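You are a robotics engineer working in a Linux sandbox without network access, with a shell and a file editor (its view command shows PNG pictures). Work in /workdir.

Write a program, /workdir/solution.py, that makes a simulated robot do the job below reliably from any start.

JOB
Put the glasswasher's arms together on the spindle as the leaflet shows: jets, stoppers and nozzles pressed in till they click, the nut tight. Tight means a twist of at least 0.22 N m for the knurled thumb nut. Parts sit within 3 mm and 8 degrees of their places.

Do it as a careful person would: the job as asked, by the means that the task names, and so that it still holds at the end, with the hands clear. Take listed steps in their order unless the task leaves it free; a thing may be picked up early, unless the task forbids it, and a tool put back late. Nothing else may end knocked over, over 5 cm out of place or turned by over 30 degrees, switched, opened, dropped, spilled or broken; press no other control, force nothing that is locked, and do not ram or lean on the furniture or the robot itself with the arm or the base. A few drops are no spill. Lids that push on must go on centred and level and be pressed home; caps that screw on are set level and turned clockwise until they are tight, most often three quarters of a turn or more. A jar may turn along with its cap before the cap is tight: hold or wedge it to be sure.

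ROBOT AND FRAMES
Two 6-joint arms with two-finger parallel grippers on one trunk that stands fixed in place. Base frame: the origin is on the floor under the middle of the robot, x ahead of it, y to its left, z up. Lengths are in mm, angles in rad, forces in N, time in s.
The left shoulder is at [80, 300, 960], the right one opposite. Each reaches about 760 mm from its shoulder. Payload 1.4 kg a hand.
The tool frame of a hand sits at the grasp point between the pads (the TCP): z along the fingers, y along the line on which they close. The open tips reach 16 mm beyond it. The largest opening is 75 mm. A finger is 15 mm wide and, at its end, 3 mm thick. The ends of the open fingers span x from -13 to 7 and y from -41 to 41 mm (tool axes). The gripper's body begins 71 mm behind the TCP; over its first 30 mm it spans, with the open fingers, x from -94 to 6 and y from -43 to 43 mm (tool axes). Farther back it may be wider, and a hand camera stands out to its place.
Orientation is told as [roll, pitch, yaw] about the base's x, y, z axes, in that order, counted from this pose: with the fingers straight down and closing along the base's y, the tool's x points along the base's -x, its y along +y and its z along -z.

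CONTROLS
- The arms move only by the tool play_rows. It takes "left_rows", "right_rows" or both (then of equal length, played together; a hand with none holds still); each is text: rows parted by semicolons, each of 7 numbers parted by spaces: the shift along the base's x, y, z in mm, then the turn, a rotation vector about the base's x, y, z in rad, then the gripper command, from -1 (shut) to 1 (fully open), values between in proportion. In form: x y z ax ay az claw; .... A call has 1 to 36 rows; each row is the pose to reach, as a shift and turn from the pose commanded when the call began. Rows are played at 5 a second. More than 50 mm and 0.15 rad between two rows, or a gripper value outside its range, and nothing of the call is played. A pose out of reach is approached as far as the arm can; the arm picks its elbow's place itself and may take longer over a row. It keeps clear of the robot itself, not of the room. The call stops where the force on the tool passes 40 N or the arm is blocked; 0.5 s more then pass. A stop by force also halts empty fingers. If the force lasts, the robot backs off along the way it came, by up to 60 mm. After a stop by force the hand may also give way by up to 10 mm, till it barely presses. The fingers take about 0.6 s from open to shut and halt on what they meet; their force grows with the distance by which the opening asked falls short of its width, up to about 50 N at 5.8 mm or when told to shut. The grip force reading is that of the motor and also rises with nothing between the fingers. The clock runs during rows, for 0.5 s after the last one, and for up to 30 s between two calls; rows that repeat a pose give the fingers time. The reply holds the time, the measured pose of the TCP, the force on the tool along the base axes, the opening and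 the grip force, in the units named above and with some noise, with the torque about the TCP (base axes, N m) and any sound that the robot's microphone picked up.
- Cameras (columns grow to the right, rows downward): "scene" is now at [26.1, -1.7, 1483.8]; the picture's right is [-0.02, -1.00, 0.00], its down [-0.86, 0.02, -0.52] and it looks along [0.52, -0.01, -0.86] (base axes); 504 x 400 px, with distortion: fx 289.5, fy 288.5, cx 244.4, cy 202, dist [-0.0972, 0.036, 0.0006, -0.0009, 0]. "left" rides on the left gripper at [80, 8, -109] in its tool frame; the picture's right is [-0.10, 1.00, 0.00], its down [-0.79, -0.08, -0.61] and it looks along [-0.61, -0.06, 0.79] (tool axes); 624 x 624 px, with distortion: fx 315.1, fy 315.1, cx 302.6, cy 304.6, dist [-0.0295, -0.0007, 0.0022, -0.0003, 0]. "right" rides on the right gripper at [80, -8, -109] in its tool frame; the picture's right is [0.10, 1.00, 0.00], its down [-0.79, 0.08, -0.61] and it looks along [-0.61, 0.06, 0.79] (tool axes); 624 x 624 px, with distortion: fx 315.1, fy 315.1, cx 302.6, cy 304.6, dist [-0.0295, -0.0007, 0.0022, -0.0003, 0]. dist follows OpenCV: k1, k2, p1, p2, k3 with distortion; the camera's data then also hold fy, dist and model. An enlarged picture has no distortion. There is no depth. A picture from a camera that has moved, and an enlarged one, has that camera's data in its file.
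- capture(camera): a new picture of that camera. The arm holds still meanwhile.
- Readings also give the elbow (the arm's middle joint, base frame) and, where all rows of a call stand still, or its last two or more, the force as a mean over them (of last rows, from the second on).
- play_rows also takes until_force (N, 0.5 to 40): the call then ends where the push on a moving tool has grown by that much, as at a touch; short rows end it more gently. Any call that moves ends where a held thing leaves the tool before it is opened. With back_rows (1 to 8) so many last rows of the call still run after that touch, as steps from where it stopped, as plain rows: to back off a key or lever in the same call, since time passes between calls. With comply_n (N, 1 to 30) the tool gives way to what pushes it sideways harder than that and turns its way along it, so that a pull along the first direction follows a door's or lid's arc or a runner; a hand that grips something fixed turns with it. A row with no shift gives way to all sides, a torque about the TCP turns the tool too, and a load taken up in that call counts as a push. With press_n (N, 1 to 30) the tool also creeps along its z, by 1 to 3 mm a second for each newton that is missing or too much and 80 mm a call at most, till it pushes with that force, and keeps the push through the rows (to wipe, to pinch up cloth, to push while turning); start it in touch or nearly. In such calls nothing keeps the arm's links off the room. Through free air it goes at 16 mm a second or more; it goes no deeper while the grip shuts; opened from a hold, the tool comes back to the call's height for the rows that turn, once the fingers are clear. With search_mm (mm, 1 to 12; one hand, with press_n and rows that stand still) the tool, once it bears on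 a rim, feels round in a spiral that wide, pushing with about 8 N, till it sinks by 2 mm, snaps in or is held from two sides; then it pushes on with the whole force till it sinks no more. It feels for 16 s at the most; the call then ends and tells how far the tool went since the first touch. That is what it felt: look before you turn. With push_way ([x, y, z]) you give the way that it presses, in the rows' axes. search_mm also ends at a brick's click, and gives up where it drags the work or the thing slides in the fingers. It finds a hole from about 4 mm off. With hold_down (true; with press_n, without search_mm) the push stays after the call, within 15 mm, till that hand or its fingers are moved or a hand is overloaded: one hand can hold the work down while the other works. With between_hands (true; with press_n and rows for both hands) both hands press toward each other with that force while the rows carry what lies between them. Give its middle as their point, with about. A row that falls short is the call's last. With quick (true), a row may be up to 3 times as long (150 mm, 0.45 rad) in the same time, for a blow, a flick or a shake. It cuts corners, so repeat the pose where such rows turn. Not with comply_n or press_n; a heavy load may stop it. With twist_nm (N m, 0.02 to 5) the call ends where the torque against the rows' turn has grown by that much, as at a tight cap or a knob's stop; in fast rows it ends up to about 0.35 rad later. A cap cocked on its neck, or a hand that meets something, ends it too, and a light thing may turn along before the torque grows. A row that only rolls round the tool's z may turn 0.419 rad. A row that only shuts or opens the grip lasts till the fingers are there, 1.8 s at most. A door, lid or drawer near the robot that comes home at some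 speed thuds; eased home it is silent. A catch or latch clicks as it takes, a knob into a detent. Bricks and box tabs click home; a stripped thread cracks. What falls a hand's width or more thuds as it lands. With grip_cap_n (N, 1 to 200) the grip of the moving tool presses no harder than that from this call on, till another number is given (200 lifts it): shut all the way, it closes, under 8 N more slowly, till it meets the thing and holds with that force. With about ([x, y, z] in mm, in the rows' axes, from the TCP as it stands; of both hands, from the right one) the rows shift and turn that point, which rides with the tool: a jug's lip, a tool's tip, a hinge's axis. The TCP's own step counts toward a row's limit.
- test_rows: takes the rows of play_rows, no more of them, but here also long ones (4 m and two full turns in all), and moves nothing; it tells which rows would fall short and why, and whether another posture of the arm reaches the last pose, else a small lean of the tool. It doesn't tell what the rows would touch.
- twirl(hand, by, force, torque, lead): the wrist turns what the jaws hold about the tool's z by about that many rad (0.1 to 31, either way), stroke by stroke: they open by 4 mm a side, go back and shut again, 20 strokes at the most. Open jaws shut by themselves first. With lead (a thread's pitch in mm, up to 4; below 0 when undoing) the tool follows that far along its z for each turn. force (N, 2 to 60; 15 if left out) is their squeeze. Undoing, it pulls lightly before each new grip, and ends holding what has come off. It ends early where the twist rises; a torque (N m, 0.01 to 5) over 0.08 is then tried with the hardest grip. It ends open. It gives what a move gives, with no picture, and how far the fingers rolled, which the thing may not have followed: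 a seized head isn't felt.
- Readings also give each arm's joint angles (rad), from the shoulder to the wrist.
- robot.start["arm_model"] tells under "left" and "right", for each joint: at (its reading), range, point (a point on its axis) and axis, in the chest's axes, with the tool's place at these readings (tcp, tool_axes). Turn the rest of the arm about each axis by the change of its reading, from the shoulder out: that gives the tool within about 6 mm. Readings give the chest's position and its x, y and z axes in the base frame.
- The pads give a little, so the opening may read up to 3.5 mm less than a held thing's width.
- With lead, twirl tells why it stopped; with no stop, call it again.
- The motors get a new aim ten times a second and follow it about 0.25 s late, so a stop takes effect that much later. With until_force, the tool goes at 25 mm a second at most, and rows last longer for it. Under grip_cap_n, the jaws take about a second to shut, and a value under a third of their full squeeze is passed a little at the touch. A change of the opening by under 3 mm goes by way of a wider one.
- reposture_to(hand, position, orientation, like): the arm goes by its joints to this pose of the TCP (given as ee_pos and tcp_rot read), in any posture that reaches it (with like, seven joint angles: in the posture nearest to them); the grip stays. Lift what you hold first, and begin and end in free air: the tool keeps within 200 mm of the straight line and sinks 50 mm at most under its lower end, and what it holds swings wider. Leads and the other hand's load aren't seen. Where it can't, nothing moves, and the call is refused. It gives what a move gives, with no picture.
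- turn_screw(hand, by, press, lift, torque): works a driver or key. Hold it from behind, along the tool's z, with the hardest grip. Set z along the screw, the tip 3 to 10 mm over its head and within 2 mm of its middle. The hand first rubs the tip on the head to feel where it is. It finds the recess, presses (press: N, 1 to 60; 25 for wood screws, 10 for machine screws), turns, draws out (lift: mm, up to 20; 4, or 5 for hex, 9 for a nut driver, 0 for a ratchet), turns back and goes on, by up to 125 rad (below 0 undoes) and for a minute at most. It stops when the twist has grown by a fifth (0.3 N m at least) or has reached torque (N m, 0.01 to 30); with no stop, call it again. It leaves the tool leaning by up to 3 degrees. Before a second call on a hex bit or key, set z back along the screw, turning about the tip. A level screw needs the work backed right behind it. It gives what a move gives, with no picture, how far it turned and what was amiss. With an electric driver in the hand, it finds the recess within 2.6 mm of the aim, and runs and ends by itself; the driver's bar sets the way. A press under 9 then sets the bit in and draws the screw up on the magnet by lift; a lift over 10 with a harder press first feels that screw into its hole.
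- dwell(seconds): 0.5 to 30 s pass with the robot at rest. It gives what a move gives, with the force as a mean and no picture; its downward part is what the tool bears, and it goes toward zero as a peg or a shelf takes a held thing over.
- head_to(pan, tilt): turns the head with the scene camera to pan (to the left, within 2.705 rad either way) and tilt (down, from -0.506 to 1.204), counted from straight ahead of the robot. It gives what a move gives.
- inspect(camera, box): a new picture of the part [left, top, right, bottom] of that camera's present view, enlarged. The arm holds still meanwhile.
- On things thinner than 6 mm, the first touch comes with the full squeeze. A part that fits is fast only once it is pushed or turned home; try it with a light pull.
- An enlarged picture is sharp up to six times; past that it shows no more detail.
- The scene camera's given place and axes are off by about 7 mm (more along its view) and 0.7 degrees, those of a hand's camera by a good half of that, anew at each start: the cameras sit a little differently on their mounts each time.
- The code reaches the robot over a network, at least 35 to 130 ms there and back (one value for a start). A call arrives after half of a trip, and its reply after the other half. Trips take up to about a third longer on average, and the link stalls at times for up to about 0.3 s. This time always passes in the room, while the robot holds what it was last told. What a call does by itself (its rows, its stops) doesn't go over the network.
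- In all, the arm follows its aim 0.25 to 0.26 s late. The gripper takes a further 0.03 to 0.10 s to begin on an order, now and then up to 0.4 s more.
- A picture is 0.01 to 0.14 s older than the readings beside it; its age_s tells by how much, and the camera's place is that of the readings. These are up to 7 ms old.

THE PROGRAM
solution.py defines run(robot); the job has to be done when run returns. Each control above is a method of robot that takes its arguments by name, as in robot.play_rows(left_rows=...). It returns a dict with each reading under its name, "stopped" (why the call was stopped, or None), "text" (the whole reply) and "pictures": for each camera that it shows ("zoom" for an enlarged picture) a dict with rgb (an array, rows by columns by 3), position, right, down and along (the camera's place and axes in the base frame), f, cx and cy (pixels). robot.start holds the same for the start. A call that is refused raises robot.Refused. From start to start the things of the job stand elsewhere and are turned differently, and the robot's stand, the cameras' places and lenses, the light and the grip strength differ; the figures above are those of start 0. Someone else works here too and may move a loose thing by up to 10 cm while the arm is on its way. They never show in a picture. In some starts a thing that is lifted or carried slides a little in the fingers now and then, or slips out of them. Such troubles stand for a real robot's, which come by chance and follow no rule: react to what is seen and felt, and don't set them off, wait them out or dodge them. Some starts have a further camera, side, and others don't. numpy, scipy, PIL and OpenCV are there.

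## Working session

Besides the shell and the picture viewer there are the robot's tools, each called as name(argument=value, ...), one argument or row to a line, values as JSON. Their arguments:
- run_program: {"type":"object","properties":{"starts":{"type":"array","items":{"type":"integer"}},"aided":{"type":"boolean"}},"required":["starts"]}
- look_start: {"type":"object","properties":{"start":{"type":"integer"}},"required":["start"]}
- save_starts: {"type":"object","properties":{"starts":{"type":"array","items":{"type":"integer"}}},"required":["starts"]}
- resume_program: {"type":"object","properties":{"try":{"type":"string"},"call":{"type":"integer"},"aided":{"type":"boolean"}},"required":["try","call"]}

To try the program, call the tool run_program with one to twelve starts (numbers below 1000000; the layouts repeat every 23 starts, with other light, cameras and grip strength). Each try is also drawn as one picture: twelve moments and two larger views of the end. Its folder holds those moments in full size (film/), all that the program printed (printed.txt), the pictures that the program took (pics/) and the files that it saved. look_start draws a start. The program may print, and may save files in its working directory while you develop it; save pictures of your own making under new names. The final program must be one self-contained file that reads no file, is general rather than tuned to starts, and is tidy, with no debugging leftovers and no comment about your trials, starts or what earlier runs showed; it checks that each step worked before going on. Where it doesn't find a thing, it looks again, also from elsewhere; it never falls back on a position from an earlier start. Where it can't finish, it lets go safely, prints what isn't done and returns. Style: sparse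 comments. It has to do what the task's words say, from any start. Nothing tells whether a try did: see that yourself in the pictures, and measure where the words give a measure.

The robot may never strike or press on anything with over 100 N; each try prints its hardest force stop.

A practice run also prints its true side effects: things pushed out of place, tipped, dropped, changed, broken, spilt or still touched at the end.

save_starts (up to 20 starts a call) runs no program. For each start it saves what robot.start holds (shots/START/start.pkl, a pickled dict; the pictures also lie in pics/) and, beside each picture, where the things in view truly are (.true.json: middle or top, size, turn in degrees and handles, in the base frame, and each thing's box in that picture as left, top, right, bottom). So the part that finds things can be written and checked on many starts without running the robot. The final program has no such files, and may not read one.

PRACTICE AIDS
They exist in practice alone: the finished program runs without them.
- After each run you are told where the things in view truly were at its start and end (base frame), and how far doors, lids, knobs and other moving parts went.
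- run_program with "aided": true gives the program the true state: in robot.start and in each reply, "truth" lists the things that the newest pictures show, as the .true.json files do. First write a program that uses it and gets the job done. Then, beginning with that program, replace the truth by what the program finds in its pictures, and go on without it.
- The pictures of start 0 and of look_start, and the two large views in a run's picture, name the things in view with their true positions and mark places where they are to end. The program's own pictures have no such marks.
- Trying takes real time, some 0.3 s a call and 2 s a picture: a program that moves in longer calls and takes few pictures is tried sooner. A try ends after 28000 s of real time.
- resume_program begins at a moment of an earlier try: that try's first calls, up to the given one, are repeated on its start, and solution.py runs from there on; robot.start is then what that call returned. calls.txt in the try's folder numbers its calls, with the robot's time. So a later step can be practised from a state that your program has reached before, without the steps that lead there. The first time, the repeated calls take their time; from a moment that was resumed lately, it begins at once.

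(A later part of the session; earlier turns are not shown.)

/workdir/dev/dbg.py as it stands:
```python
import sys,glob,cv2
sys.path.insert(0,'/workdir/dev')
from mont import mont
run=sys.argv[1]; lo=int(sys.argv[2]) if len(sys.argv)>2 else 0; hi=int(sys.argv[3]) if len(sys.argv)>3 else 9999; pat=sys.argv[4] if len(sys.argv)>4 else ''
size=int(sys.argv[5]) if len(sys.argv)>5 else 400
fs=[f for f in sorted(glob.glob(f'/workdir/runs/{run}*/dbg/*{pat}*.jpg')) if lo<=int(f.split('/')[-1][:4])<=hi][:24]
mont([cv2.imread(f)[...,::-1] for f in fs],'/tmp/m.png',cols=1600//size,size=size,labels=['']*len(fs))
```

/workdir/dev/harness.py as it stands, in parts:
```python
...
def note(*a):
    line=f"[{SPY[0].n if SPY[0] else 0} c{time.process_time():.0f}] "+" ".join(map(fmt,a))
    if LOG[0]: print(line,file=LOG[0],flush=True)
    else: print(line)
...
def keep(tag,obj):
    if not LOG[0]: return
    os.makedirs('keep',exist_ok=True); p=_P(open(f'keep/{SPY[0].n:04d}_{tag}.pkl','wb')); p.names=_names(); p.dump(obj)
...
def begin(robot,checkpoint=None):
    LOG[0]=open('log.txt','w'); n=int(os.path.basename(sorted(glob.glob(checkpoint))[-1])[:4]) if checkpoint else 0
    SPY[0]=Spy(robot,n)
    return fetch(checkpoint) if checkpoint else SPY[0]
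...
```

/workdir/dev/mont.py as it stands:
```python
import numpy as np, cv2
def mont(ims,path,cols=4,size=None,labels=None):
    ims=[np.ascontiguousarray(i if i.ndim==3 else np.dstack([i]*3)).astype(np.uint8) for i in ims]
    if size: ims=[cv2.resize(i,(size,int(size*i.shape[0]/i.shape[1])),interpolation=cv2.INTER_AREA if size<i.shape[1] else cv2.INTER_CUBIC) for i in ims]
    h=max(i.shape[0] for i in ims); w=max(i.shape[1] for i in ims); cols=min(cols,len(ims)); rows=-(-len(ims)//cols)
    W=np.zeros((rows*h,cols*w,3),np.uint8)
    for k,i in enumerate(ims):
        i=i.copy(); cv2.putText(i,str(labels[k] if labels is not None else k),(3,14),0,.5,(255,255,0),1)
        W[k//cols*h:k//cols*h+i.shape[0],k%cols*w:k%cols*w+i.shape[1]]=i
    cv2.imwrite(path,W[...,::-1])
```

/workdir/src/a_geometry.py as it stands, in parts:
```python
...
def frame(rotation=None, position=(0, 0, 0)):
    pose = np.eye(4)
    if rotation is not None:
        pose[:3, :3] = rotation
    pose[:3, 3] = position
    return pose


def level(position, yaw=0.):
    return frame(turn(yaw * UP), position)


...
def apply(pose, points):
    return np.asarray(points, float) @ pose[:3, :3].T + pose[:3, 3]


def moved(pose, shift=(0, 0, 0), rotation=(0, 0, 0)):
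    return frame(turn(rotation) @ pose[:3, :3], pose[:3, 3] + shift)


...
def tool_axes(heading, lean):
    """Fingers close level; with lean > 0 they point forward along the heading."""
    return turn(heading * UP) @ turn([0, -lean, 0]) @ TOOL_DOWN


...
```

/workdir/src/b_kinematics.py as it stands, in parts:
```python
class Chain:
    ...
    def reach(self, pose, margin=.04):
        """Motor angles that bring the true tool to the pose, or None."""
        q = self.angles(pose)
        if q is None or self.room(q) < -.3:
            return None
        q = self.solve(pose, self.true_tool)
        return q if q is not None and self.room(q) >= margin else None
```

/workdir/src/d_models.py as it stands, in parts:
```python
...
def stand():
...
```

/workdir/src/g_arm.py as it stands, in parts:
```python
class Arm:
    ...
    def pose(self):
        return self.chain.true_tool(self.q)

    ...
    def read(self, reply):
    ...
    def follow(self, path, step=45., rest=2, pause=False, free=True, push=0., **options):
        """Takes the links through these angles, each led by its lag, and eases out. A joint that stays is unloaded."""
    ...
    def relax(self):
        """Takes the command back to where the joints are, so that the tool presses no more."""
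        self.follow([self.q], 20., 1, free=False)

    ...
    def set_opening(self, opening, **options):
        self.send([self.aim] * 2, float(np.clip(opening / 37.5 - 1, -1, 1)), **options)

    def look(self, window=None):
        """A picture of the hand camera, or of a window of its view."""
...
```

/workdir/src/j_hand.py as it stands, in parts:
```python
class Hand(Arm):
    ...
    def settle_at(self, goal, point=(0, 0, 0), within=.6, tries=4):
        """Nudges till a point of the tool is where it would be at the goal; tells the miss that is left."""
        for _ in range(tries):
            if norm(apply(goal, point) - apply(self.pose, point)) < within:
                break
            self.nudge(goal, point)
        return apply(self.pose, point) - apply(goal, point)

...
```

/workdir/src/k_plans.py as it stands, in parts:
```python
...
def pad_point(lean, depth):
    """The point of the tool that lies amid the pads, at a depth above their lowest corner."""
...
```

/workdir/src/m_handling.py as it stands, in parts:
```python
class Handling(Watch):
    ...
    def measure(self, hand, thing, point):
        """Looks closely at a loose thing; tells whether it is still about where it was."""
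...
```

resume_program(
  try="029_start0",
  call=312,
  aided=true,
)

```text
start 0: the program ran to its end; ended at 673 s after 18 calls; force stops 0; side effects: arm nut is still touched; picture: runs/030_start0/film.png
truly, at the start (base frame, mm): plastic wash arm middle [500.0, 148.0, 753.0], turned 8.0 degrees; spacer sleeve middle [442.0, 440.0, 755.0], turned -74.0 degrees; steel rinse arm middle [630.0, 358.0, 751.0], turned 77.0 degrees; bearing bush middle [511.0, 372.0, 746.0], turned -94.0 degrees; bearing bush middle [513.0, 267.0, 746.0], turned 79.0 degrees; knurled thumb nut middle [637.0, -158.0, 749.0], turned -1.0 degrees; yellow wash jet middle [621.0, -502.0, 751.0], turned -176.0 degrees; blue wash jet middle [364.0, -14.0, 751.0], turned -28.0 degrees; blue wash jet middle [359.0, -335.0, 751.0], turned 13.0 degrees; blue wash jet middle [500.0, -256.0, 751.0], turned -88.0 degrees; blue wash jet middle [386.0, -474.0, 751.0], turned 69.0 degrees; yellow wash jet middle [639.0, -398.0, 751.0], turned -26.0 degrees; end stopper middle [456.0, -219.0, 749.0], turned 151.0 degrees; end stopper middle [482.0, -534.0, 749.0], turned 93.0 degrees; red rinse nozzle middle [381.0, -75.0, 751.0], turned -131.0 degrees; red rinse nozzle middle [340.0, -251.0, 751.0], turned -149.0 degrees
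truly, at the end (base frame, mm): plastic wash arm middle [544.0, -50.0, 785.0], turned 90.0 degrees; spacer sleeve middle [545.0, -50.0, 809.0], turned -119.0 degrees; steel rinse arm middle [545.0, -50.0, 836.0], turned 0.0 degrees; bearing bush middle [546.0, -50.0, 848.0], turned -138.0 degrees; bearing bush middle [545.0, -50.0, 766.0], turned 47.0 degrees; knurled thumb nut middle [545.0, -50.0, 872.0], turned -40.0 degrees; yellow wash jet middle [621.0, -502.0, 751.0], turned -176.0 degrees; blue wash jet middle [544.0, -100.0, 801.0], turned -44.0 degrees; blue wash jet middle [500.0, -256.0, 751.0], turned -88.0 degrees; blue wash jet middle [544.0, 0.0, 801.0], turned 116.0 degrees; yellow wash jet middle [639.0, -398.0, 751.0], turned -26.0 degrees; end stopper middle [456.0, -219.0, 749.0], turned 151.0 degrees; end stopper middle [544.0, -199.0, 800.0], turned 137.0 degrees; red rinse nozzle middle [381.0, -75.0, 751.0], turned -131.0 degrees; red rinse nozzle middle [340.0, -251.0, 751.0], turned -149.0 degrees; leaflet middle [794.0, -73.0, 873.0], turned -91.0 degrees
```

```bash
cd /workdir; cat runs/030_start0/log.txt | grep -v "by size" | cut -c1-200; python dev/dbg.py 030 0 9999 'aim' 400
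```

```text
[314 c2]   lower 14 [ 2.32  1.53 18.28] [ 0.47 -0.54  0.  ] F [0.5  0.42 0.21]
[315 c2]   lower 7 [0.85 0.24 8.01] [ 0.26  0.02 -0.07] F [ 5.14  1.64 -0.16]
[316 c2] hold nut 0.82 [0.26 0.59 0.23] [-0.1   0.22  0.07]
[316 c2] aim 0.95 [-0.37  1.1   0.74]
[316 c2] {'centre': [547.0, -48.0, 885.0], 'yaw': 59.0, 'tilt': 1, 'foot_top_z': [876.0, 895.0]}
[316 c2]     line_up [0.96 0.   0.18] height 7.94
[317 c2]     line_up [-0.31  0.    0.33] height 7.83
[318 c2] swung [1.11 0.75 0.8 ] [-2.6 -1.   1.7] 
[319 c2] pushed 1 [0.92 0.69 0.96] [4.5  1.32 1.61] 
[320 c3] hold nut 0.86 [-0.56  0.08 -0.12] [ 0.07 -0.27 -0.01]
[320 c3] aim 0.90 [-0.78  0.68 -0.07]
[320 c3] {'centre': [547.0, -48.0, 880.0], 'yaw': 59.0, 'tilt': 1, 'foot_top_z': [870.0, 890.0]}
[321 c3] pushed 3 [1.   0.71 0.1 ] [-1.96 -0.22  4.05] 
[322 c3] hold nut 0.87 [ 0.24 -0.    0.27] [ 0.06 -0.01  0.  ]
[322 c3] aim 0.89 [-0.76  0.58 -0.06]
[322 c3] {'centre': [547.0, -47.0, 880.0], 'yaw': 59.0, 'tilt': 1, 'foot_top_z': [870.0, 890.0]}
[323 c3] turned -35 [-1.2  -1.75 -6.65] T[537.9 -51.  887.6] h40 l36 [5.46 2.31 1.06] [-0.16  0.24  0.05] 
[324 c4] hold nut 0.87 [-0.27  0.09  0.25] [-0.2  -1.6   0.16]
[324 c4] aim 0.95 [-0.34  0.68 -0.03]
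[324 c4] {'centre': [545.0, -50.0, 872.0], 'yaw': 24.0, 'tilt': 0, 'foot_top_z': [863.0, 882.0]}
[325 c4] turned -70 [-1.13 -0.43 -6.83] T[535.9 -46.2 887.4] h6 l37 [-1.16 -1.49 -0.81] [-0.18  0.17  0.1 ] 
[326 c5] hold nut 0.80 [ 0.11 -0.54  0.18] [-0.01 -0.03  0.05]
[326 c5] aim 0.97 [ 0.11  0.2  -0.02]
[326 c5] {'centre': [545.0, -50.0, 872.0], 'yaw': -10.0, 'tilt': 0, 'foot_top_z': [863.0, 882.0]}
[327 c5] turned -100 [-0.94  0.73 -7.15] T[536.3 -41.6 887.1] h-25 l36 [-3.46 -3.62 -1.06] [0.01 0.04 0.11] 
[328 c6] hold nut 0.79 [-0.63 -0.32 -0.2 ] [-0.2  -0.57  0.17]
[328 c6] aim 0.94 [ 0.2   0.12 -0.02]
[328 c6] {'centre': [545.0, -50.0, 872.0], 'yaw': -40.0, 'tilt': 0, 'foot_top_z': [863.0, 882.0]}
[329 c6] pulled [-0.48  0.51 -6.65] [-0.7  -0.67 -4.22]
[330 c7] hold nut 0.79 [-0.1   0.09 -0.  ] [-0.28 -0.15  0.2 ]
[330 c7] aim 0.93 [ 0.26  0.17 -0.02]
[330 c7] {'centre': [545.0, -50.0, 872.0], 'yaw': -40.0, 'tilt': 0, 'foot_top_z': [863.0, 882.0]}
```

View /tmp/m.png

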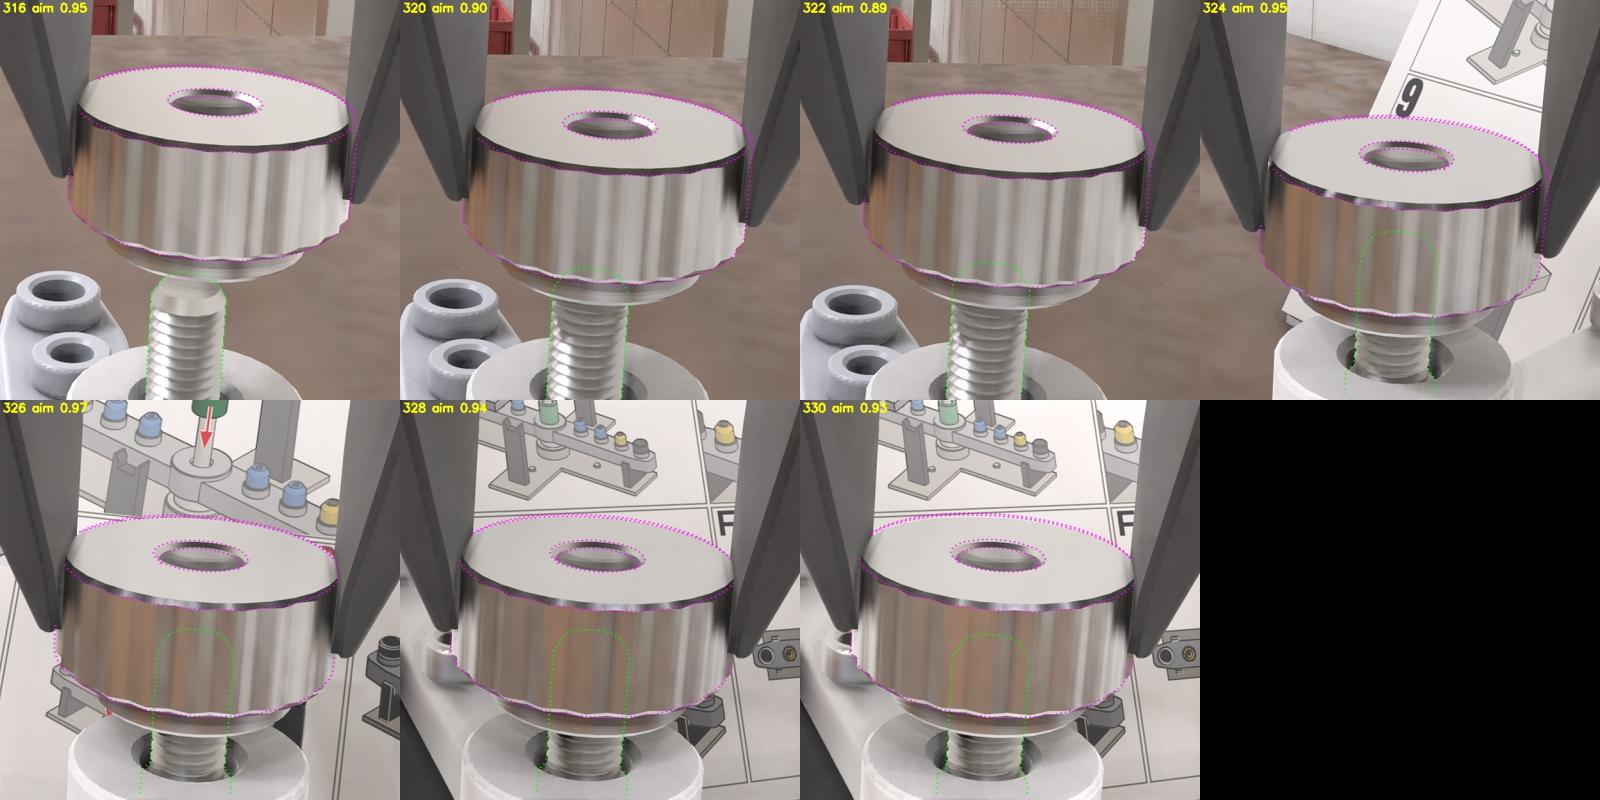

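```bash
cd /workdir
ls runs/030_start0/keep; cat > solution.py <<'E'
exec(open('/workdir/dev/lib.py').read())
def truth(name):
    for t in getattr(SPY[0],'truth',[]):
        if name in t['name']: return {k:v for k,v in t.items() if k not in('name','box','size','boxes')}
def run(robot):
    w,hand,_=begin(robot,'/workdir/runs/030_start0/keep/*nut3.pkl')
    S=w.stand.pose
    try:
        hand.relax(); nut=hand.held; nut.pose=hand.pose@hand.hold; hand.held=None; hand.weight=0
        hand.set_opening(56)
        axis=apply(S,[0,0,123]); nut.pose=level(axis); lean=36*DEG; pinch=pad_point(lean,8); hand.spot=pinch
        def tool(h):
            ax=tool_axes(h,lean); return frame(ax,nut.pose[:3,3]+14*UP-ax@pinch)
        heads=[h for h in np.arange(180,-180,-5)*DEG if hand.chain.reach(tool(h),.06) is not None]
        note('range',heads[0]/DEG,heads[-1]/DEG)
        now=-25*DEG
        for k in range(30):
            hand.follow([hand.chain.reach(tool(h),-.02) for h in np.linspace(now,heads[0],12)[1:]],45.)
            e0=apply(hand.pose,pinch)-apply(tool(heads[0]),pinch)
            e=hand.settle_at(tool(heads[0]),pinch,2.5)
            if k%3==0:
                w.measure(hand,nut,nut.middle); note(truth('nut')); nut.pose=level([*axis[:2],nut.pose[2,3]])
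            hand.set_opening(0,grip_cap_n=12)
            op=hand.opening,hand.reply[hand.side+'_finger_force']; start=hand.pose; c=axis*[1,1,0]
            path=[hand.chain.reach(moved(level(c,a)@level(-c)@start,a*1.5/2/np.pi*UP),-.03) for a in np.linspace(0,heads[-1]-heads[0],12)[1:]]
            hand.follow(path,45.,free=False)
            lag=(hand.aim-hand.motors)*1000
            note('stroke',k,e0,e,op,'lag',lag,'T',hand.torque,hand.force,hand.pose,hand.opening,hand.heard)
            tq=hand.torque[2]
            if k%3==2 or tq>.22: w.measure(hand,nut,nut.middle); note(truth('nut')); nut.pose=level([*axis[:2],nut.pose[2,3]])
            hand.relax(); hand.set_opening(56,grip_cap_n=200)
            now=heads[-1]; nut.pose=moved(nut.pose,(heads[-1]-heads[0])*1.5/2/np.pi*UP)
            keep('stroke',(w,hand,nut))
            if nut.pose[2,3]<852: break
    except Exception: note(traceback.format_exc())
E
```

```text
0322_nut2.pkl
0328_nut3.pkl
```

resume_program(
  try="030_start0",
  call=328,
  aided=true,
)

```text
start 0: the program ran to its end; ended at 1253 s after 189 calls; force stops 0; side effects: none; picture: runs/031_start0/film.png
truly, at the start (base frame, mm): plastic wash arm middle [500.0, 148.0, 753.0], turned 8.0 degrees; spacer sleeve middle [442.0, 440.0, 755.0], turned -74.0 degrees; steel rinse arm middle [630.0, 358.0, 751.0], turned 77.0 degrees; bearing bush middle [511.0, 372.0, 746.0], turned -94.0 degrees; bearing bush middle [513.0, 267.0, 746.0], turned 79.0 degrees; knurled thumb nut middle [637.0, -158.0, 749.0], turned -1.0 degrees; yellow wash jet middle [621.0, -502.0, 751.0], turned -176.0 degrees; blue wash jet middle [364.0, -14.0, 751.0], turned -28.0 degrees; blue wash jet middle [359.0, -335.0, 751.0],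 turned 13.0 degrees; blue wash jet middle [500.0, -256.0, 751.0], turned -88.0 degrees; blue wash jet middle [386.0, -474.0, 751.0], turned 69.0 degrees; yellow wash jet middle [639.0, -398.0, 751.0], turned -26.0 degrees; end stopper middle [456.0, -219.0, 749.0], turned 151.0 degrees; end stopper middle [482.0, -534.0, 749.0], turned 93.0 degrees; red rinse nozzle middle [381.0, -75.0, 751.0], turned -131.0 degrees; red rinse nozzle middle [340.0, -251.0, 751.0], turned -149.0 degrees
truly, at the end (base frame, mm): plastic wash arm middle [544.0, -50.0, 785.0], turned 90.0 degrees; spacer sleeve middle [545.0, -50.0, 809.0], turned -119.0 degrees; steel rinse arm middle [545.0, -50.0, 836.0], turned 0.0 degrees; bearing bush middle [546.0, -50.0, 848.0], turned -139.0 degrees; bearing bush middle [545.0, -50.0, 766.0], turned 47.0 degrees; knurled thumb nut middle [545.0, -50.0, 863.0], turned 32.0 degrees; yellow wash jet middle [621.0, -502.0, 751.0], turned -176.0 degrees; blue wash jet middle [544.0, -100.0, 801.0], turned -44.0 degrees; blue wash jet middle [500.0, -256.0, 751.0], turned -88.0 degrees; blue wash jet middle [544.0, 0.0, 801.0], turned 116.0 degrees; yellow wash jet middle [639.0, -398.0, 751.0], turned -26.0 degrees; end stopper middle [456.0, -219.0, 749.0], turned 151.0 degrees; end stopper middle [544.0, -199.0, 800.0], turned 137.0 degrees; red rinse nozzle middle [381.0, -75.0, 751.0], turned -131.0 degrees; red rinse nozzle middle [340.0, -251.0, 751.0], turned -149.0 degrees; leaflet middle [794.0, -73.0, 873.0], turned -91.0 degrees
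```

```bash
cd /workdir; cat runs/031_start0/log.txt | grep -v "by size" | sed 's/  */ /g' | cut -c1-210
```

```text
[330 c1] range 90.00 -35.00
[332 c1] measure nut@[544. -45.3 862.9] yaw0.0 tilt0.0 0.87 [-0.24 -0.05 0.77] [ 0.85 -0.04 0. ] True
[332 c1] {'centre': [545.0, -50.0, 872.0], 'yaw': -40.0, 'tilt': 0, 'foot_top_z': [863.0, 882.0]}
[334 c2] stroke 0 [ 0.74 -1.07 0.23] [ 0.74 -1.07 0.23] (34.7, 9.8) lag [ 6.82 20.77 -13.64 13.71 18.93 21.95] T [ 0.03 -0.01 0.06] [-3.94 -3.66 -0.01] T[537.4 -40.4 886.7] h-34 l36 34.40 
[339 c2] stroke 1 [ 0.31 -0.36 0.35] [ 0.31 -0.36 0.35] (33.9, 8.0) lag [ 6.56 10.05 7.25 -1.13 18.41 22.01] T [0. 0.03 0.07] [-4.64 -4. -0.78] T[538.2 -40.9 885.1] h-34 l36 33.90 
[344 c2] stroke 2 [-0.1 -0.07 0.13] [-0.1 -0.07 0.13] (34.5, 12.0) lag [ 5.58 17.24 -15.27 13.05 18.41 17.92] T [-0.02 0.06 0.07] [-4.46 -3.84 -0.56] T[537.5 -40.2 884.9] h-34 l36 34.10 
[345 c3] measure nut@[544. -45.3 862.6] yaw0.0 tilt0.0 0.77 [-1.06 0.82 -0.14] [0.71 0.88 0. ] True
[345 c3] {'centre': [545.0, -50.0, 871.0], 'yaw': -50.0, 'tilt': 0, 'foot_top_z': [861.0, 880.0]}
[351 c3] measure nut@[544. -45.3 862. ] yaw0.0 tilt0.0 0.87 [-0.47 -0.08 0.12] [ 1.03 -0.05 0. ] True
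[351 c3] {'centre': [545.0, -50.0, 871.0], 'yaw': -50.0, 'tilt': 0, 'foot_top_z': [861.0, 880.0]}
[353 c3] stroke 3 [ 0.73 -0.15 3.19] [-0.3 0.26 -2.42] (34.3, 12.1) lag [ 5.64 20.24 -15.91 15.6 13.12 24.03] T [-0.1 0.02 0.05] [-4.23 -3.62 -0.59] T[538.9 -41.6 874.5] h-34 l36 34.50 
[358 c4] stroke 4 [-0.81 0.23 1.53] [-0.81 0.23 1.53] (34.3, 11.3) lag [ 5.17 18.33 -6.71 6.89 14.77 17.73] T [-0.05 0.06 0.06] [-4.15 -3.47 -0.13] T[538.6 -41.1 883.5] h-34 l36 34.00 
[363 c4] stroke 5 [ 0.73 -0.39 -0.19] [ 0.73 -0.39 -0.19] (34.3, 12.1) lag [ 4.88 16.05 -1.25 2.44 19.77 25.44] T [-0.04 0.09 0.08] [-4.65 -3.84 -0.99] T[537.4 -40.3 882.3] h-34 l36 33.90 
[364 c5] measure nut@[544. -45.3 861. ] yaw0.0 tilt0.0 0.78 [-1.28 0.69 -0.2 ] [0.67 0.92 0. ] True
[364 c5] {'centre': [545.0, -50.0, 869.0], 'yaw': -49.0, 'tilt': 0, 'foot_top_z': [860.0, 879.0]}
[368 c5] measure nut@[544. -45.3 860.3] yaw0.0 tilt0.0 0.87 [-0.6 0.14 -0.01] [ 1.05 -0.01 0. ] True
[368 c5] {'centre': [545.0, -50.0, 869.0], 'yaw': -49.0, 'tilt': 0, 'foot_top_z': [860.0, 879.0]}
[370 c5] stroke 6 [ 0.12 -0.7 -0.73] [ 0.12 -0.7 -0.73] (34.4, 9.5) lag [ 6. 15.09 -1.4 2.88 18.4 18.5 ] T [-0.01 0.07 0.07] [-4.17 -4.05 -1.06] T[537.3 -40.1 881.3] h-34 l36 34.00 
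[375 c6] stroke 7 [-0. -0.19 0.48] [-0. -0.19 0.48] (34.6, 12.3) lag [ 5.46 14.76 -1.61 2.85 18.75 22.95] T [-0.02 0.07 0.06] [-4.28 -3.96 0.09] T[537.8 -40.6 880.6] h-34 l36 34.10 
[380 c6] stroke 8 [0.99 0.92 0.06] [0.99 0.92 0.06] (34.6, 11.6) lag [ 4.2 22.61 -16.82 17.4 17.56 22.44] T [-0.07 0.08 0.05] [-4.37 -3.68 -1.16] T[538. -41. 881.] h-34 l36 33.90 
[381 c7] measure nut@[544. -45.3 859.3] yaw0.0 tilt0.0 0.77 [-1.09 0.92 0.08] [0.71 0.92 0. ] True
[381 c7] {'centre': [545.0, -50.0, 868.0], 'yaw': -49.0, 'tilt': 0, 'foot_top_z': [858.0, 877.0]}
[385 c7] measure nut@[544. -45.3 858.8] yaw0.0 tilt0.0 0.86 [-0.42 0.25 0.18] [1.03 0.03 0. ] True
[385 c7] {'centre': [545.0, -50.0, 868.0], 'yaw': -49.0, 'tilt': 0, 'foot_top_z': [858.0, 877.0]}
[387 c7] stroke 9 [-0.31 -0.2 -0.01] [-0.31 -0.2 -0.01] (34.7, 9.8) lag [ 5.62 18.91 -7.28 5.18 20.12 19.93] T [-0.06 0.08 0.06] [-3.44 -3.1 -0.4 ] T[537.2 -40.3 880.3] h-34 l36 33.80 
[392 c7] stroke 10 [-0.93 0.29 -0.22] [-0.93 0.29 -0.22] (34.6, 11.6) lag [ 5.47 19.34 -10.46 9.4 18.33 24.37] T [-0.06 0.11 0.08] [-4.47 -4.08 -0.85] T[537.9 -40.8 881. ] h-34 l36 34.20 
[397 c8] stroke 11 [0.18 1. 0.11] [0.18 1. 0.11] (34.4, 11.5) lag [ 4.03 15.23 -1.12 2.74 16. 19.34] T [-0.05 0.1 0.09] [-4.13 -3.46 -0.36] T[537.8 -40.8 880.2] h-34 l36 34.00 
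[398 c9] measure nut@[544. -45.3 858. ] yaw0.0 tilt0.0 0.79 [-1.14 0.97 -0.29] [ 0.62 0.99 -0. ] True
[398 c9] {'centre': [545.0, -50.0, 866.0], 'yaw': -50.0, 'tilt': 0, 'foot_top_z': [857.0, 876.0]}
[402 c9] measure nut@[544. -45.3 857.2] yaw0.0 tilt0.0 0.86 [-0.43 0.23 0.41] [1.01 0.05 0. ] True
[402 c9] {'centre': [545.0, -50.0, 866.0], 'yaw': -50.0, 'tilt': 0, 'foot_top_z': [857.0, 876.0]}
[404 c9] stroke 12 [ 0.02 -0.91 1.38] [ 0.02 -0.91 1.38] (34.4, 11.5) lag [ 4.02 6.5 18. -11.89 15.25 18.81] T [-0.02 0.11 0.07] [-4.97 -4.3 -1.04] T[536.6 -39.6 880.2] h-34 l36 33.90 
[409 c9] stroke 13 [ 0.08 -0.5 0.16] [ 0.08 -0.5 0.16] (34.1, 10.9) lag [ 4.84 18.57 -5.56 5.77 17.42 17.25] T [ 0. -0.01 0.09] [-4.64 -3.54 -0.68] T[537. -40. 879.3] h-34 l36 34.10 
[414 c10] stroke 14 [1.21 0.29 0.1 ] [1.21 0.29 0.1 ] (34.4, 10.0) lag [ 5.25 18.82 -7.37 7.47 18.91 16.61] T [ 0. -0.03 0.07] [-4.38 -3.56 -0.07] T[537.6 -40.4 877.6] h-35 l36 34.10 
[415 c11] measure nut@[544. -45.3 856.5] yaw0.0 tilt0.0 0.79 [-1.04 0.9 -0.29] [ 0.66 0.94 -0. ] True
[415 c11] {'centre': [545.0, -50.0, 865.0], 'yaw': -50.0, 'tilt': 0, 'foot_top_z': [855.0, 874.0]}
[419 c11] measure nut@[544. -45.3 855.7] yaw0.0 tilt0.0 0.87 [-0.3 0.17 0.39] [ 0.98 -0. 0. ] True
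[419 c11] {'centre': [545.0, -50.0, 865.0], 'yaw': -50.0, 'tilt': 0, 'foot_top_z': [855.0, 874.0]}
[421 c11] stroke 15 [ 1.02 0.47 -0.11] [ 1.02 0.47 -0.11] (34.3, 12.3) lag [ 4.84 16.66 -1.84 7.16 17.99 23.5 ] T [-0.07 0.1 0.08] [-4.5 -3.49 -1.04] T[537.3 -40.4 877.6] h-34 l36 34.00 
[426 c11] stroke 16 [-1.11 -0.44 0.01] [-1.11 -0.44 0.01] (34.6, 10.0) lag [ 5.93 19.22 -6.53 7.37 19.88 20.71] T [-0.05 0.1 0.05] [-2.2 -2.25 0.1 ] T[537.4 -40.5 876.6] h-34 l36 34.10 
[431 c12] stroke 17 [-0.61 -0.55 0.22] [-0.61 -0.55 0.22] (34.4, 11.1) lag [13.11 9.74 8.49 11.86 -4.38 16.39] T [-0.01 0.02 0.1 ] [-3.44 -4.28 0.07] T[544. -45.1 878. ] h-35 l37 34.10 
[432 c12] measure nut@[544. -45.3 855.1] yaw0.0 tilt0.0 0.86 [-0.05 0.45 -0.32] [-0.5 -0.74 0. ] True
[432 c12] {'centre': [545.0, -50.0, 864.0], 'yaw': 38.0, 'tilt': 0, 'foot_top_z': [854.0, 873.0]}
[436 c12] measure nut@[544. -45.3 854.2] yaw0.0 tilt0.0 0.87 [-0.41 0.14 0.62] [ 0.9 0.03 -0. ] True
[436 c12] {'centre': [545.0, -50.0, 863.0], 'yaw': 38.0, 'tilt': 0, 'foot_top_z': [854.0, 873.0]}
[438 c12] stroke 18 [ 0.38 0.37 -0.93] [ 0.38 0.37 -0.93] (34.7, 12.3) lag [ 10.82 20.4 -20.2 31.81 -1.46 21.09] T [-0.1 0.03 0.12] [-3.19 -4.43 -0.49] T[543.3 -44.4 876.4] h-35 l37 34.30 
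[443 c13] stroke 19 [-0.51 0.57 1.2 ] [-0.51 0.57 1.2 ] (34.8, 10.3) lag [12.67 10.72 -0.35 16.18 1.16 16.88] T [0. 0.02 0.07] [-2.54 -3.72 -0.42] T[544.2 -45.3 879. ] h-35 l37 33.90 
[448 c13] stroke 20 [ 1.63 -0.43 1.54] [ 1.63 -0.43 1.54] (34.9, 13.0) lag [ 10.58 18.32 -13.22 21.38 4.61 20.57] T [-0.03 0.04 0.12] [-3.75 -4.3 -1.14] T[542. -43.8 879. ] h-35 l37 34.20 
[449 c13] measure nut@[544. -45.3 853.8] yaw0.0 tilt0.0 0.85 [0.01 0.38 0.94] [-0.38 -0.76 -0. ] True
[449 c13] {'centre': [545.0, -50.0, 863.0], 'yaw': 35.0, 'tilt': 0, 'foot_top_z': [854.0, 873.0]}
[453 c13] measure nut@[544. -45.3 854.2] yaw0.0 tilt0.0 0.87 [-0.48 0.2 0.5 ] [ 0.96 0. -0. ] True
[453 c13] {'centre': [545.0, -50.0, 863.0], 'yaw': 35.0, 'tilt': 0, 'foot_top_z': [854.0, 873.0]}
[455 c13] stroke 21 [-0.31 0.47 1.78] [-0.31 0.47 1.78] (34.8, 11.1) lag [ 11.42 17.34 -10.73 22.58 -0.12 17.36] T [-0.04 0.03 0.08] [-2.83 -3.89 0.16] T[543.7 -44.7 878.7] h-35 l37 34.50 
[460 c14] reply play_rows {'stopped': 'stopped in row 28 (right hand): the held thing left the tool; the commanded pose is now the measured one', 'stopped in row 28 (right hand)': 'the held thing left the tool;
[460 c14] stroke 22 [ 0.4 -0.12 1.53] [ 0.4 -0.12 1.53] (35.0, 11.9) lag [0. 0. 0. 0. 0. 0.] T [0. 0. 0.02] [-7.1 -2.28 -0.06] T[520.5 -30.1 874.3] h-33 l33 10.60 
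[466 c14] reply play_rows {'stopped': 'stopped in row 28 (right hand): the held thing left the tool; the commanded pose is now the measured one', 'stopped in row 28 (right hand)': 'the held thing left the tool;
[466 c14] stroke 23 [ 2.73 -0.89 0.94] [ 0.09 -1.87 -1.45] (35.0, 13.7) lag [0. 0. 0. 0. 0. 0.] T [-0.01 0.01 0.02] [-7.29 -2.83 -0.15] T[520.3 -30. 870. ] h-33 l34 9.40 
[467 c15] measure nut@[544. -45.3 853.7] yaw0.0 tilt0.0 0.70 [-1.09 0.07 0.66] [3.03 4.94 0. ] True
[467 c15] {'centre': [545.0, -50.0, 863.0], 'yaw': 33.0, 'tilt': 0, 'foot_top_z': [854.0, 873.0]}
[471 c15] measure nut@[544. -45.3 853.8] yaw0.0 tilt0.0 0.87 [-0.46 0.29 0.95] [1.04 0.02 0. ] True
[471 c15] {'centre': [545.0, -50.0, 863.0], 'yaw': 33.0, 'tilt': 0, 'foot_top_z': [854.0, 873.0]}
[473 c15] stroke 24 [ 1.14 -1.13 -0.35] [ 1.14 -1.13 -0.35] (34.9, 13.2) lag [ 10.99 20.89 -16.13 26.77 -2.51 20.36] T [-0.1 0.07 0.13] [-3.71 -4.12 0.13] T[542.3 -43.9 877.7] h-35 l37 34.80 
[478 c15] reply play_rows {'stopped': 'stopped in row 28 (right hand): the held thing left the tool; the commanded pose is now the measured one', 'stopped in row 28 (right hand)': 'the held thing left the tool;
[478 c15] stroke 25 [ 1.24 -1.43 0.21] [ 1.24 -1.43 0.21] (34.9, 13.4) lag [0. 0. 0. 0. 0. 0.] T [-0.02 0.01 0.02] [-7.54 -2.14 -1.01] T[518.9 -30.7 871.5] h-33 l33 0.20 
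[484 c16] reply play_rows {'stopped': 'stopped in row 24 (right hand): the held thing left the tool; the commanded pose is now the measured one', 'stopped in row 24 (right hand)': 'the held thing left the tool;
[484 c16] stroke 26 [ 3.01 -0.38 0.29] [ 2.14 -0.78 -0.68] (35.2, 13.9) lag [0. 0. 0. 0. 0. 0.] T [-0.07 -0.02 -0.03] [3.1 3. 0.1] T[515.3 -35.5 865.1] h-22 l32 0.00 
[485 c16] measure nut@[544. -45.3 853.7] yaw0.0 tilt0.0 0.73 [-0.78 0.48 0.49] [ 1.51 0.65 -0. ] True
[485 c16] {'centre': [545.0, -50.0, 863.0], 'yaw': 33.0, 'tilt': 0, 'foot_top_z': [854.0, 873.0]}
[489 c17] reply play_rows {'right hand out of reach, approached as far as the arm can': "row 2 (row 2: the arm can't take that pose from this posture; short by 12.0 mm and 0.017 rad)"}
[490 c17] reply play_rows {'right hand out of reach, approached as far as the arm can': "row 1 (row 1: the arm can't take that pose from this posture; short by 4.0 mm and 0.0 rad)"}
[491 c17] reply play_rows {'right hand out of reach, approached as far as the arm can': "row 1 (row 1: the arm can't take that pose from this posture; short by 4.0 mm and 0.0 rad)"}
[492 c17] reply play_rows {'right hand out of reach, approached as far as the arm can': "row 1 (row 1: the arm can't take that pose from this posture; short by 6.0 mm and 0.017 rad)"}
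[493 c17] measure nut@[544. -45.3 853.7] yaw0.0 tilt0.0 0.85 [-1.05 -0.06 0.37] [0.8 0.14 0. ] True
[493 c17] {'centre': [545.0, -50.0, 863.0], 'yaw': 33.0, 'tilt': 0, 'foot_top_z': [854.0, 873.0]}
[495 c17] stroke 27 [3.45 1.21 5.75] [ 3.02 0.55 17.2 ] (0.0, 11.8) lag [ 20.85 113.44 -190.63 168.56 27.19 86.7 ] T [ 0.03 -0.02 0. ] [-4.55 -4.01 -0.74] T[538.7 -52.4 890.6] h-30 l38 0.00 
[499 c17] reply play_rows {'right hand out of reach, approached as far as the arm can': "row 1 (row 1: the arm can't take that pose from this posture; short by 8.0 mm and 0.017 rad)"}
[500 c17] reply play_rows {'right hand out of reach, approached as far as the arm can': "row 1 (row 1: the arm can't take that pose from this posture; short by 3.0 mm and 0.017 rad)"}
[501 c17] reply play_rows {'right hand out of reach, approached as far as the arm can': "row 1 (row 1: the arm can't take that pose from this posture; short by 4.0 mm and 0.017 rad)"}
[502 c17] reply play_rows {'right hand out of reach, approached as far as the arm can': "row 1 (row 1: the arm can't take that pose from this posture; short by 3.0 mm and 0.017 rad)"}
[504 c17] reply play_rows {'stopped': 'stopped in row 8 (right hand): the held thing left the tool; the commanded pose is now the measured one', 'stopped in row 8 (right hand)': 'the held thing left the tool; t
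[504 c17] stroke 28 [ 3.21 -4.82 1.67] [ 2. -6.57 -0.03] (33.4, 12.6) lag [0. 0. 0. 0. 0. 0.] T [-0.08 0. 0.02] [-3.9 -0.7 0. ] T[534.4 -72.8 845.5] h71 l40 20.30 
[514 c18] stroke 29 [-4.09 0.7 -7.42] [-3.88 -0.83 -5.51] (35.2, 13.6) lag [ 7.24 97.24 -176.11 157.73 15.54 64.35] T [-0.14 0.08 0.14] [-2.83 -3.54 -0.19] T[538.2 -41.5 864.6] h-31 l37 35.20 
[515 c19] measure nut@[544. -45.3 853. ] yaw0.0 tilt0.0 0.75 [-1.4 1.03 1.75] [ 0.14 1.03 -0. ] True
[515 c19] {'centre': [545.0, -50.0, 863.0], 'yaw': 32.0, 'tilt': 0, 'foot_top_z': [854.0, 873.0]}
```

```bash
cd /workdir
ls runs/031_start0/keep | tr '\n' ' '; cat > solution.py <<'E'
exec(open('/workdir/dev/lib.py').read())
def truth(name):
    for t in getattr(SPY[0],'truth',[]):
        if name in t['name']: return t['centre'],t['yaw']
def run(robot):
    w,hand,nut=begin(robot,'/workdir/runs/031_start0/keep/0428*.pkl')
    S=w.stand.pose
    try:
        axis=apply(S,[0,0,123]); lean=36*DEG; pinch=pad_point(lean,8)
        def tool(h):
            ax=tool_axes(h,lean); return frame(ax,nut.pose[:3,3]+14*UP-ax@pinch)
        h0=90*DEG
        hand.follow([hand.chain.reach(tool(h),-.02) for h in np.linspace(-35*DEG,h0,12)[1:]],45.)
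        hand.settle_at(tool(h0),pinch,2.5)
        hand.set_opening(0); start=hand.pose; c=axis*[1,1,0]; a0=0
        for a1 in [-10,-20,-25,-30,-33,-36,-39,-42,-45,-48,-51,-54,-57,-60,-65,-70,-75,-80,-90,-100,-110]:
            path=[hand.chain.reach(moved(level(c,a)@level(-c)@start,a*1.5/2/np.pi*UP),-.03) for a in np.linspace(a0,a1,3)[1:]*DEG]
            st=hand.follow(path,45.,free=False); a0=a1
            lag=(hand.aim-hand.motors)*1000
            turned=gap(hand.pose,start)
            hand.look()
            note(a1,'lag',lag.round(),'T',hand.torque,hand.force.round(1),turned[3:]/DEG,(apply(hand.pose,pinch)-apply(start,pinch)).round(1),hand.opening,hand.heard,truth('nut'))
            if st or 'crack' in hand.heard: break
    except Exception: note(traceback.format_exc())
E
```

```text
0336_stroke.pkl 0341_stroke.pkl 0347_stroke.pkl 0355_stroke.pkl 0360_stroke.pkl 0366_stroke.pkl 0372_stroke.pkl 0377_stroke.pkl 0383_stroke.pkl 0389_stroke.pkl 0394_stroke.pkl 0400_stroke.pkl 0406_stroke.pkl 0411_stroke.pkl 0417_stroke.pkl 0423_stroke.pkl 0428_stroke.pkl 0434_stroke.pkl 0440_stroke.pkl 0445_stroke.pkl 0451_stroke.pkl 0457_stroke.pkl 0462_stroke.pkl 0469_stroke.pkl 0475_stroke.pkl 0480_stroke.pkl 0487_stroke.pkl 0497_stroke.pkl 0506_stroke.pkl 0517_stroke.pkl 
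```

resume_program(
  try="031_start0",
  call=428,
  aided=true,
)

```text
start 0: the program ran to its end; ended at 1042 s after 44 calls; force stops 0; side effects: arm nut is still touched; picture: runs/032_start0/film.png
truly, at the start (base frame, mm): plastic wash arm middle [500.0, 148.0, 753.0], turned 8.0 degrees; spacer sleeve middle [442.0, 440.0, 755.0], turned -74.0 degrees; steel rinse arm middle [630.0, 358.0, 751.0], turned 77.0 degrees; bearing bush middle [511.0, 372.0, 746.0], turned -94.0 degrees; bearing bush middle [513.0, 267.0, 746.0], turned 79.0 degrees; knurled thumb nut middle [637.0, -158.0, 749.0], turned -1.0 degrees; yellow wash jet middle [621.0, -502.0, 751.0], turned -176.0 degrees; blue wash jet middle [364.0, -14.0, 751.0], turned -28.0 degrees; blue wash jet middle [359.0, -335.0, 751.0], turned 13.0 degrees; blue wash jet middle [500.0, -256.0, 751.0], turned -88.0 degrees; blue wash jet middle [386.0, -474.0, 751.0], turned 69.0 degrees; yellow wash jet middle [639.0, -398.0, 751.0], turned -26.0 degrees; end stopper middle [456.0, -219.0, 749.0], turned 151.0 degrees; end stopper middle [482.0, -534.0, 749.0], turned 93.0 degrees; red rinse nozzle middle [381.0, -75.0, 751.0], turned -131.0 degrees; red rinse nozzle middle [340.0, -251.0, 751.0], turned -149.0 degrees
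truly, at the end (base frame, mm): plastic wash arm middle [544.0, -50.0, 785.0], turned 90.0 degrees; spacer sleeve middle [545.0, -50.0, 809.0], turned -119.0 degrees; steel rinse arm middle [545.0, -50.0, 836.0], turned 0.0 degrees; bearing bush middle [546.0, -50.0, 848.0], turned -139.0 degrees; bearing bush middle [545.0, -50.0, 766.0], turned 47.0 degrees; knurled thumb nut middle [545.0, -50.0, 863.0], turned 22.0 degrees; yellow wash jet middle [621.0, -502.0, 751.0], turned -176.0 degrees; blue wash jet middle [544.0, -100.0, 801.0], turned -44.0 degrees; blue wash jet middle [500.0, -256.0, 751.0], turned -88.0 degrees; blue wash jet middle [544.0, 0.0, 801.0], turned 116.0 degrees; yellow wash jet middle [639.0, -398.0, 751.0], turned -26.0 degrees; end stopper middle [456.0, -219.0, 749.0], turned 151.0 degrees; end stopper middle [544.0, -199.0, 800.0], turned 137.0 degrees; red rinse nozzle middle [381.0, -75.0, 751.0], turned -131.0 degrees; red rinse nozzle middle [340.0, -251.0, 751.0], turned -149.0 degrees; leaflet middle [794.0, -73.0, 873.0], turned -91.0 degrees
```

```bash
cd /workdir; cat runs/032_start0/log.txt | grep -v "by size" | sed 's/  */ /g' | cut -c1-210
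```

```text
[432 c2] -10 lag [ 8. -36. 31. -25. 23. 27.] T [ 0.08 -0.12 0.12] [5. 1.2 0.4] [ 0.28 0.05 -9.21] [-0.1 0.2 0.6] 34.30 ([545.0, -50.0, 864.0], 55.0)
[434 c2] -20 lag [ 7. -29. 19. -15. 17. 23.] T [ 0.08 -0.02 0.21] [4.8 0.9 0.4] [ 0.05 -0.23 -19.39] [-0.2 -0. 0.6] 34.30 ([545.0, -50.0, 864.0], 45.0)
[436 c2] -25 lag [ 8. -28. 16. -13. 23. 29.] T [0.1 0.05 0.21] [5.7 1.5 0.1] [ 0.24 -0.29 -24.01] [-0.2 -0.1 0.6] 34.30 ([545.0, -50.0, 864.0], 41.0)
[438 c2] -30 lag [ 9. -30. 20. -16. 27. 38.] T [0.01 0. 0.38] [5.1 1.1 0.2] [ 0.24 -0.37 -28.49] [-0. -0. 0.5] 34.30 ([545.0, -50.0, 863.0], 36.0)
[440 c2] -33 lag [ 9. -33. 27. -23. 28. 45.] T [0.06 0.06 0.44] [5. 0.8 0.5] [ 0.07 -0.31 -31.24] [-0.1 -0. 0.5] 34.30 ([545.0, -50.0, 863.0], 34.0)
[442 c2] -36 lag [ 8. -30. 21. -16. 23. 36.] T [-0.01 0.05 0.3 ] [5.4 0.7 0.6] [ 0.05 -0.41 -34.6 ] [-0.1 0. 0.6] 34.10 ([545.0, -50.0, 863.0], 33.0)
[444 c2] -39 lag [ 6. -29. 18. -10. 18. 20.] T [0.05 0.08 0.22] [4.1 0.8 0.4] [ 0.18 -0.25 -38.43] [0.2 0.5 0.7] 33.60 ([545.0, -50.0, 863.0], 33.0)
[446 c2] -42 lag [ 8. -28. 14. -5. 28. 38.] T [0.13 0.16 0.44] [5.3 0.9 0.7] [ 0.38 -0.51 -40.46] [0.3 0.6 0.6] 33.80 ([545.0, -50.0, 863.0], 33.0)
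[448 c2] -45 lag [ 9. -33. 26. -18. 32. 54.] T [0.09 0.05 0.6 ] [5. 0.4 0.5] [ -0.09 -0.6 -42.72] [0.3 0.1 0.1] 33.60 ([545.0, -50.0, 863.0], 31.0)
[450 c2] -48 lag [ 9. -30. 19. -10. 36. 62.] T [0.08 0.14 0.65] [5.6 0.6 0.1] [ 0.07 -0.95 -45.24] [0.7 0.3 0.6] 33.60 ([545.0, -50.0, 863.0], 30.0)
[452 c2] -51 lag [ 9. -31. 20. -11. 39. 74.] T [0.1 0.02 0.73] [ 4. -0.2 -0.5] [ -0.1 -1.15 -47.61] [0.8 0.3 0.5] 33.40 ([545.0, -50.0, 863.0], 28.0)
[454 c2] -54 lag [ 10. -28. 14. -4. 44. 82.] T [0.05 0.07 0.84] [5.3 0. 0.1] [ 0. -1.33 -50.11] [0.7 0.3 0.6] 33.40 ([545.0, -50.0, 863.0], 26.0)
[456 c2] -57 lag [ 9. -30. 17. -5. 42. 87.] T [0.06 0.05 0.83] [ 4.5 0.1 -0.7] [ -0.22 -1.45 -52.9 ] [0.9 0.5 0.3] 33.40 ([545.0, -50.0, 863.0], 25.0)
[458 c2] -60 lag [ 9. -31. 19. -5. 44. 91.] T [-0.02 0.1 0.93] [ 6.1 0.7 -1.2] [ -0.25 -1.51 -55.65] [1.1 0.7 0.7] 33.80 ([545.0, -50.0, 863.0], 24.0)
[460 c3] -65 lag [ 10. -30. 17. 20. 39. 77.] T [0.1 0.16 0.82] [ 6.2 0.6 -0.6] [ -0.08 -1.13 -61.34] [1. 0.8 0.7] 34.50 ([545.0, -50.0, 863.0], 24.0)
[462 c3] -70 lag [ 9. 23. -16. 17. 36. 66.] T [0.13 0.08 0.7 ] [-1.8 -3. 0.3] [ -0.22 -0.71 -66.92] [-0.3 0.6 0.2] 34.40 ([545.0, -50.0, 863.0], 23.0)
[464 c3] -75 lag [ 8. 25. -15. 10. 31. 53.] T [0. 0.07 0.47] [-2.2 -2.6 1.1] [ -0.44 -0.41 -72.6 ] [-1.5 0.1 0.3] 34.00 ([545.0, -50.0, 863.0], 23.0)
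[466 c3] -80 lag [ 8. 26. -22. 24. 25. 30.] T [0.11 0.07 0.24] [-2.3 -2.6 0.1] [ 0.29 -0.16 -78.85] [-0.3 0.4 -0.1] 33.80 ([545.0, -50.0, 863.0], 23.0)
[468 c3] -90 lag [ 10. 25. -21. 37. 42. 94.] T [0.05 0.06 0.92] [-1.7 -4.4 -0.2] [ -0.43 -1.1 -85.51] [1.7 1.1 0.2] 33.90 ([545.0, -50.0, 863.0], 23.0)
[470 c3] -100 lag [13. 18. -8. 31. 27. 62.] T [0. 0.07 0.61] [-2.2 -4. 0.1] [ 0.11 -0.69 -97.63] [4.5 0. 0.6] 34.30 ([545.0, -50.0, 863.0], 22.0)
[472 c3] -110 lag [ 7. 20. -9. 15. 13. 24.] T [-0.07 0.03 0.16] [-3.1 -3.5 0.1] [ 0.16 -0.33 -109.49] [1. 0.3 0.3] 33.80 ([545.0, -50.0, 863.0], 22.0)
```

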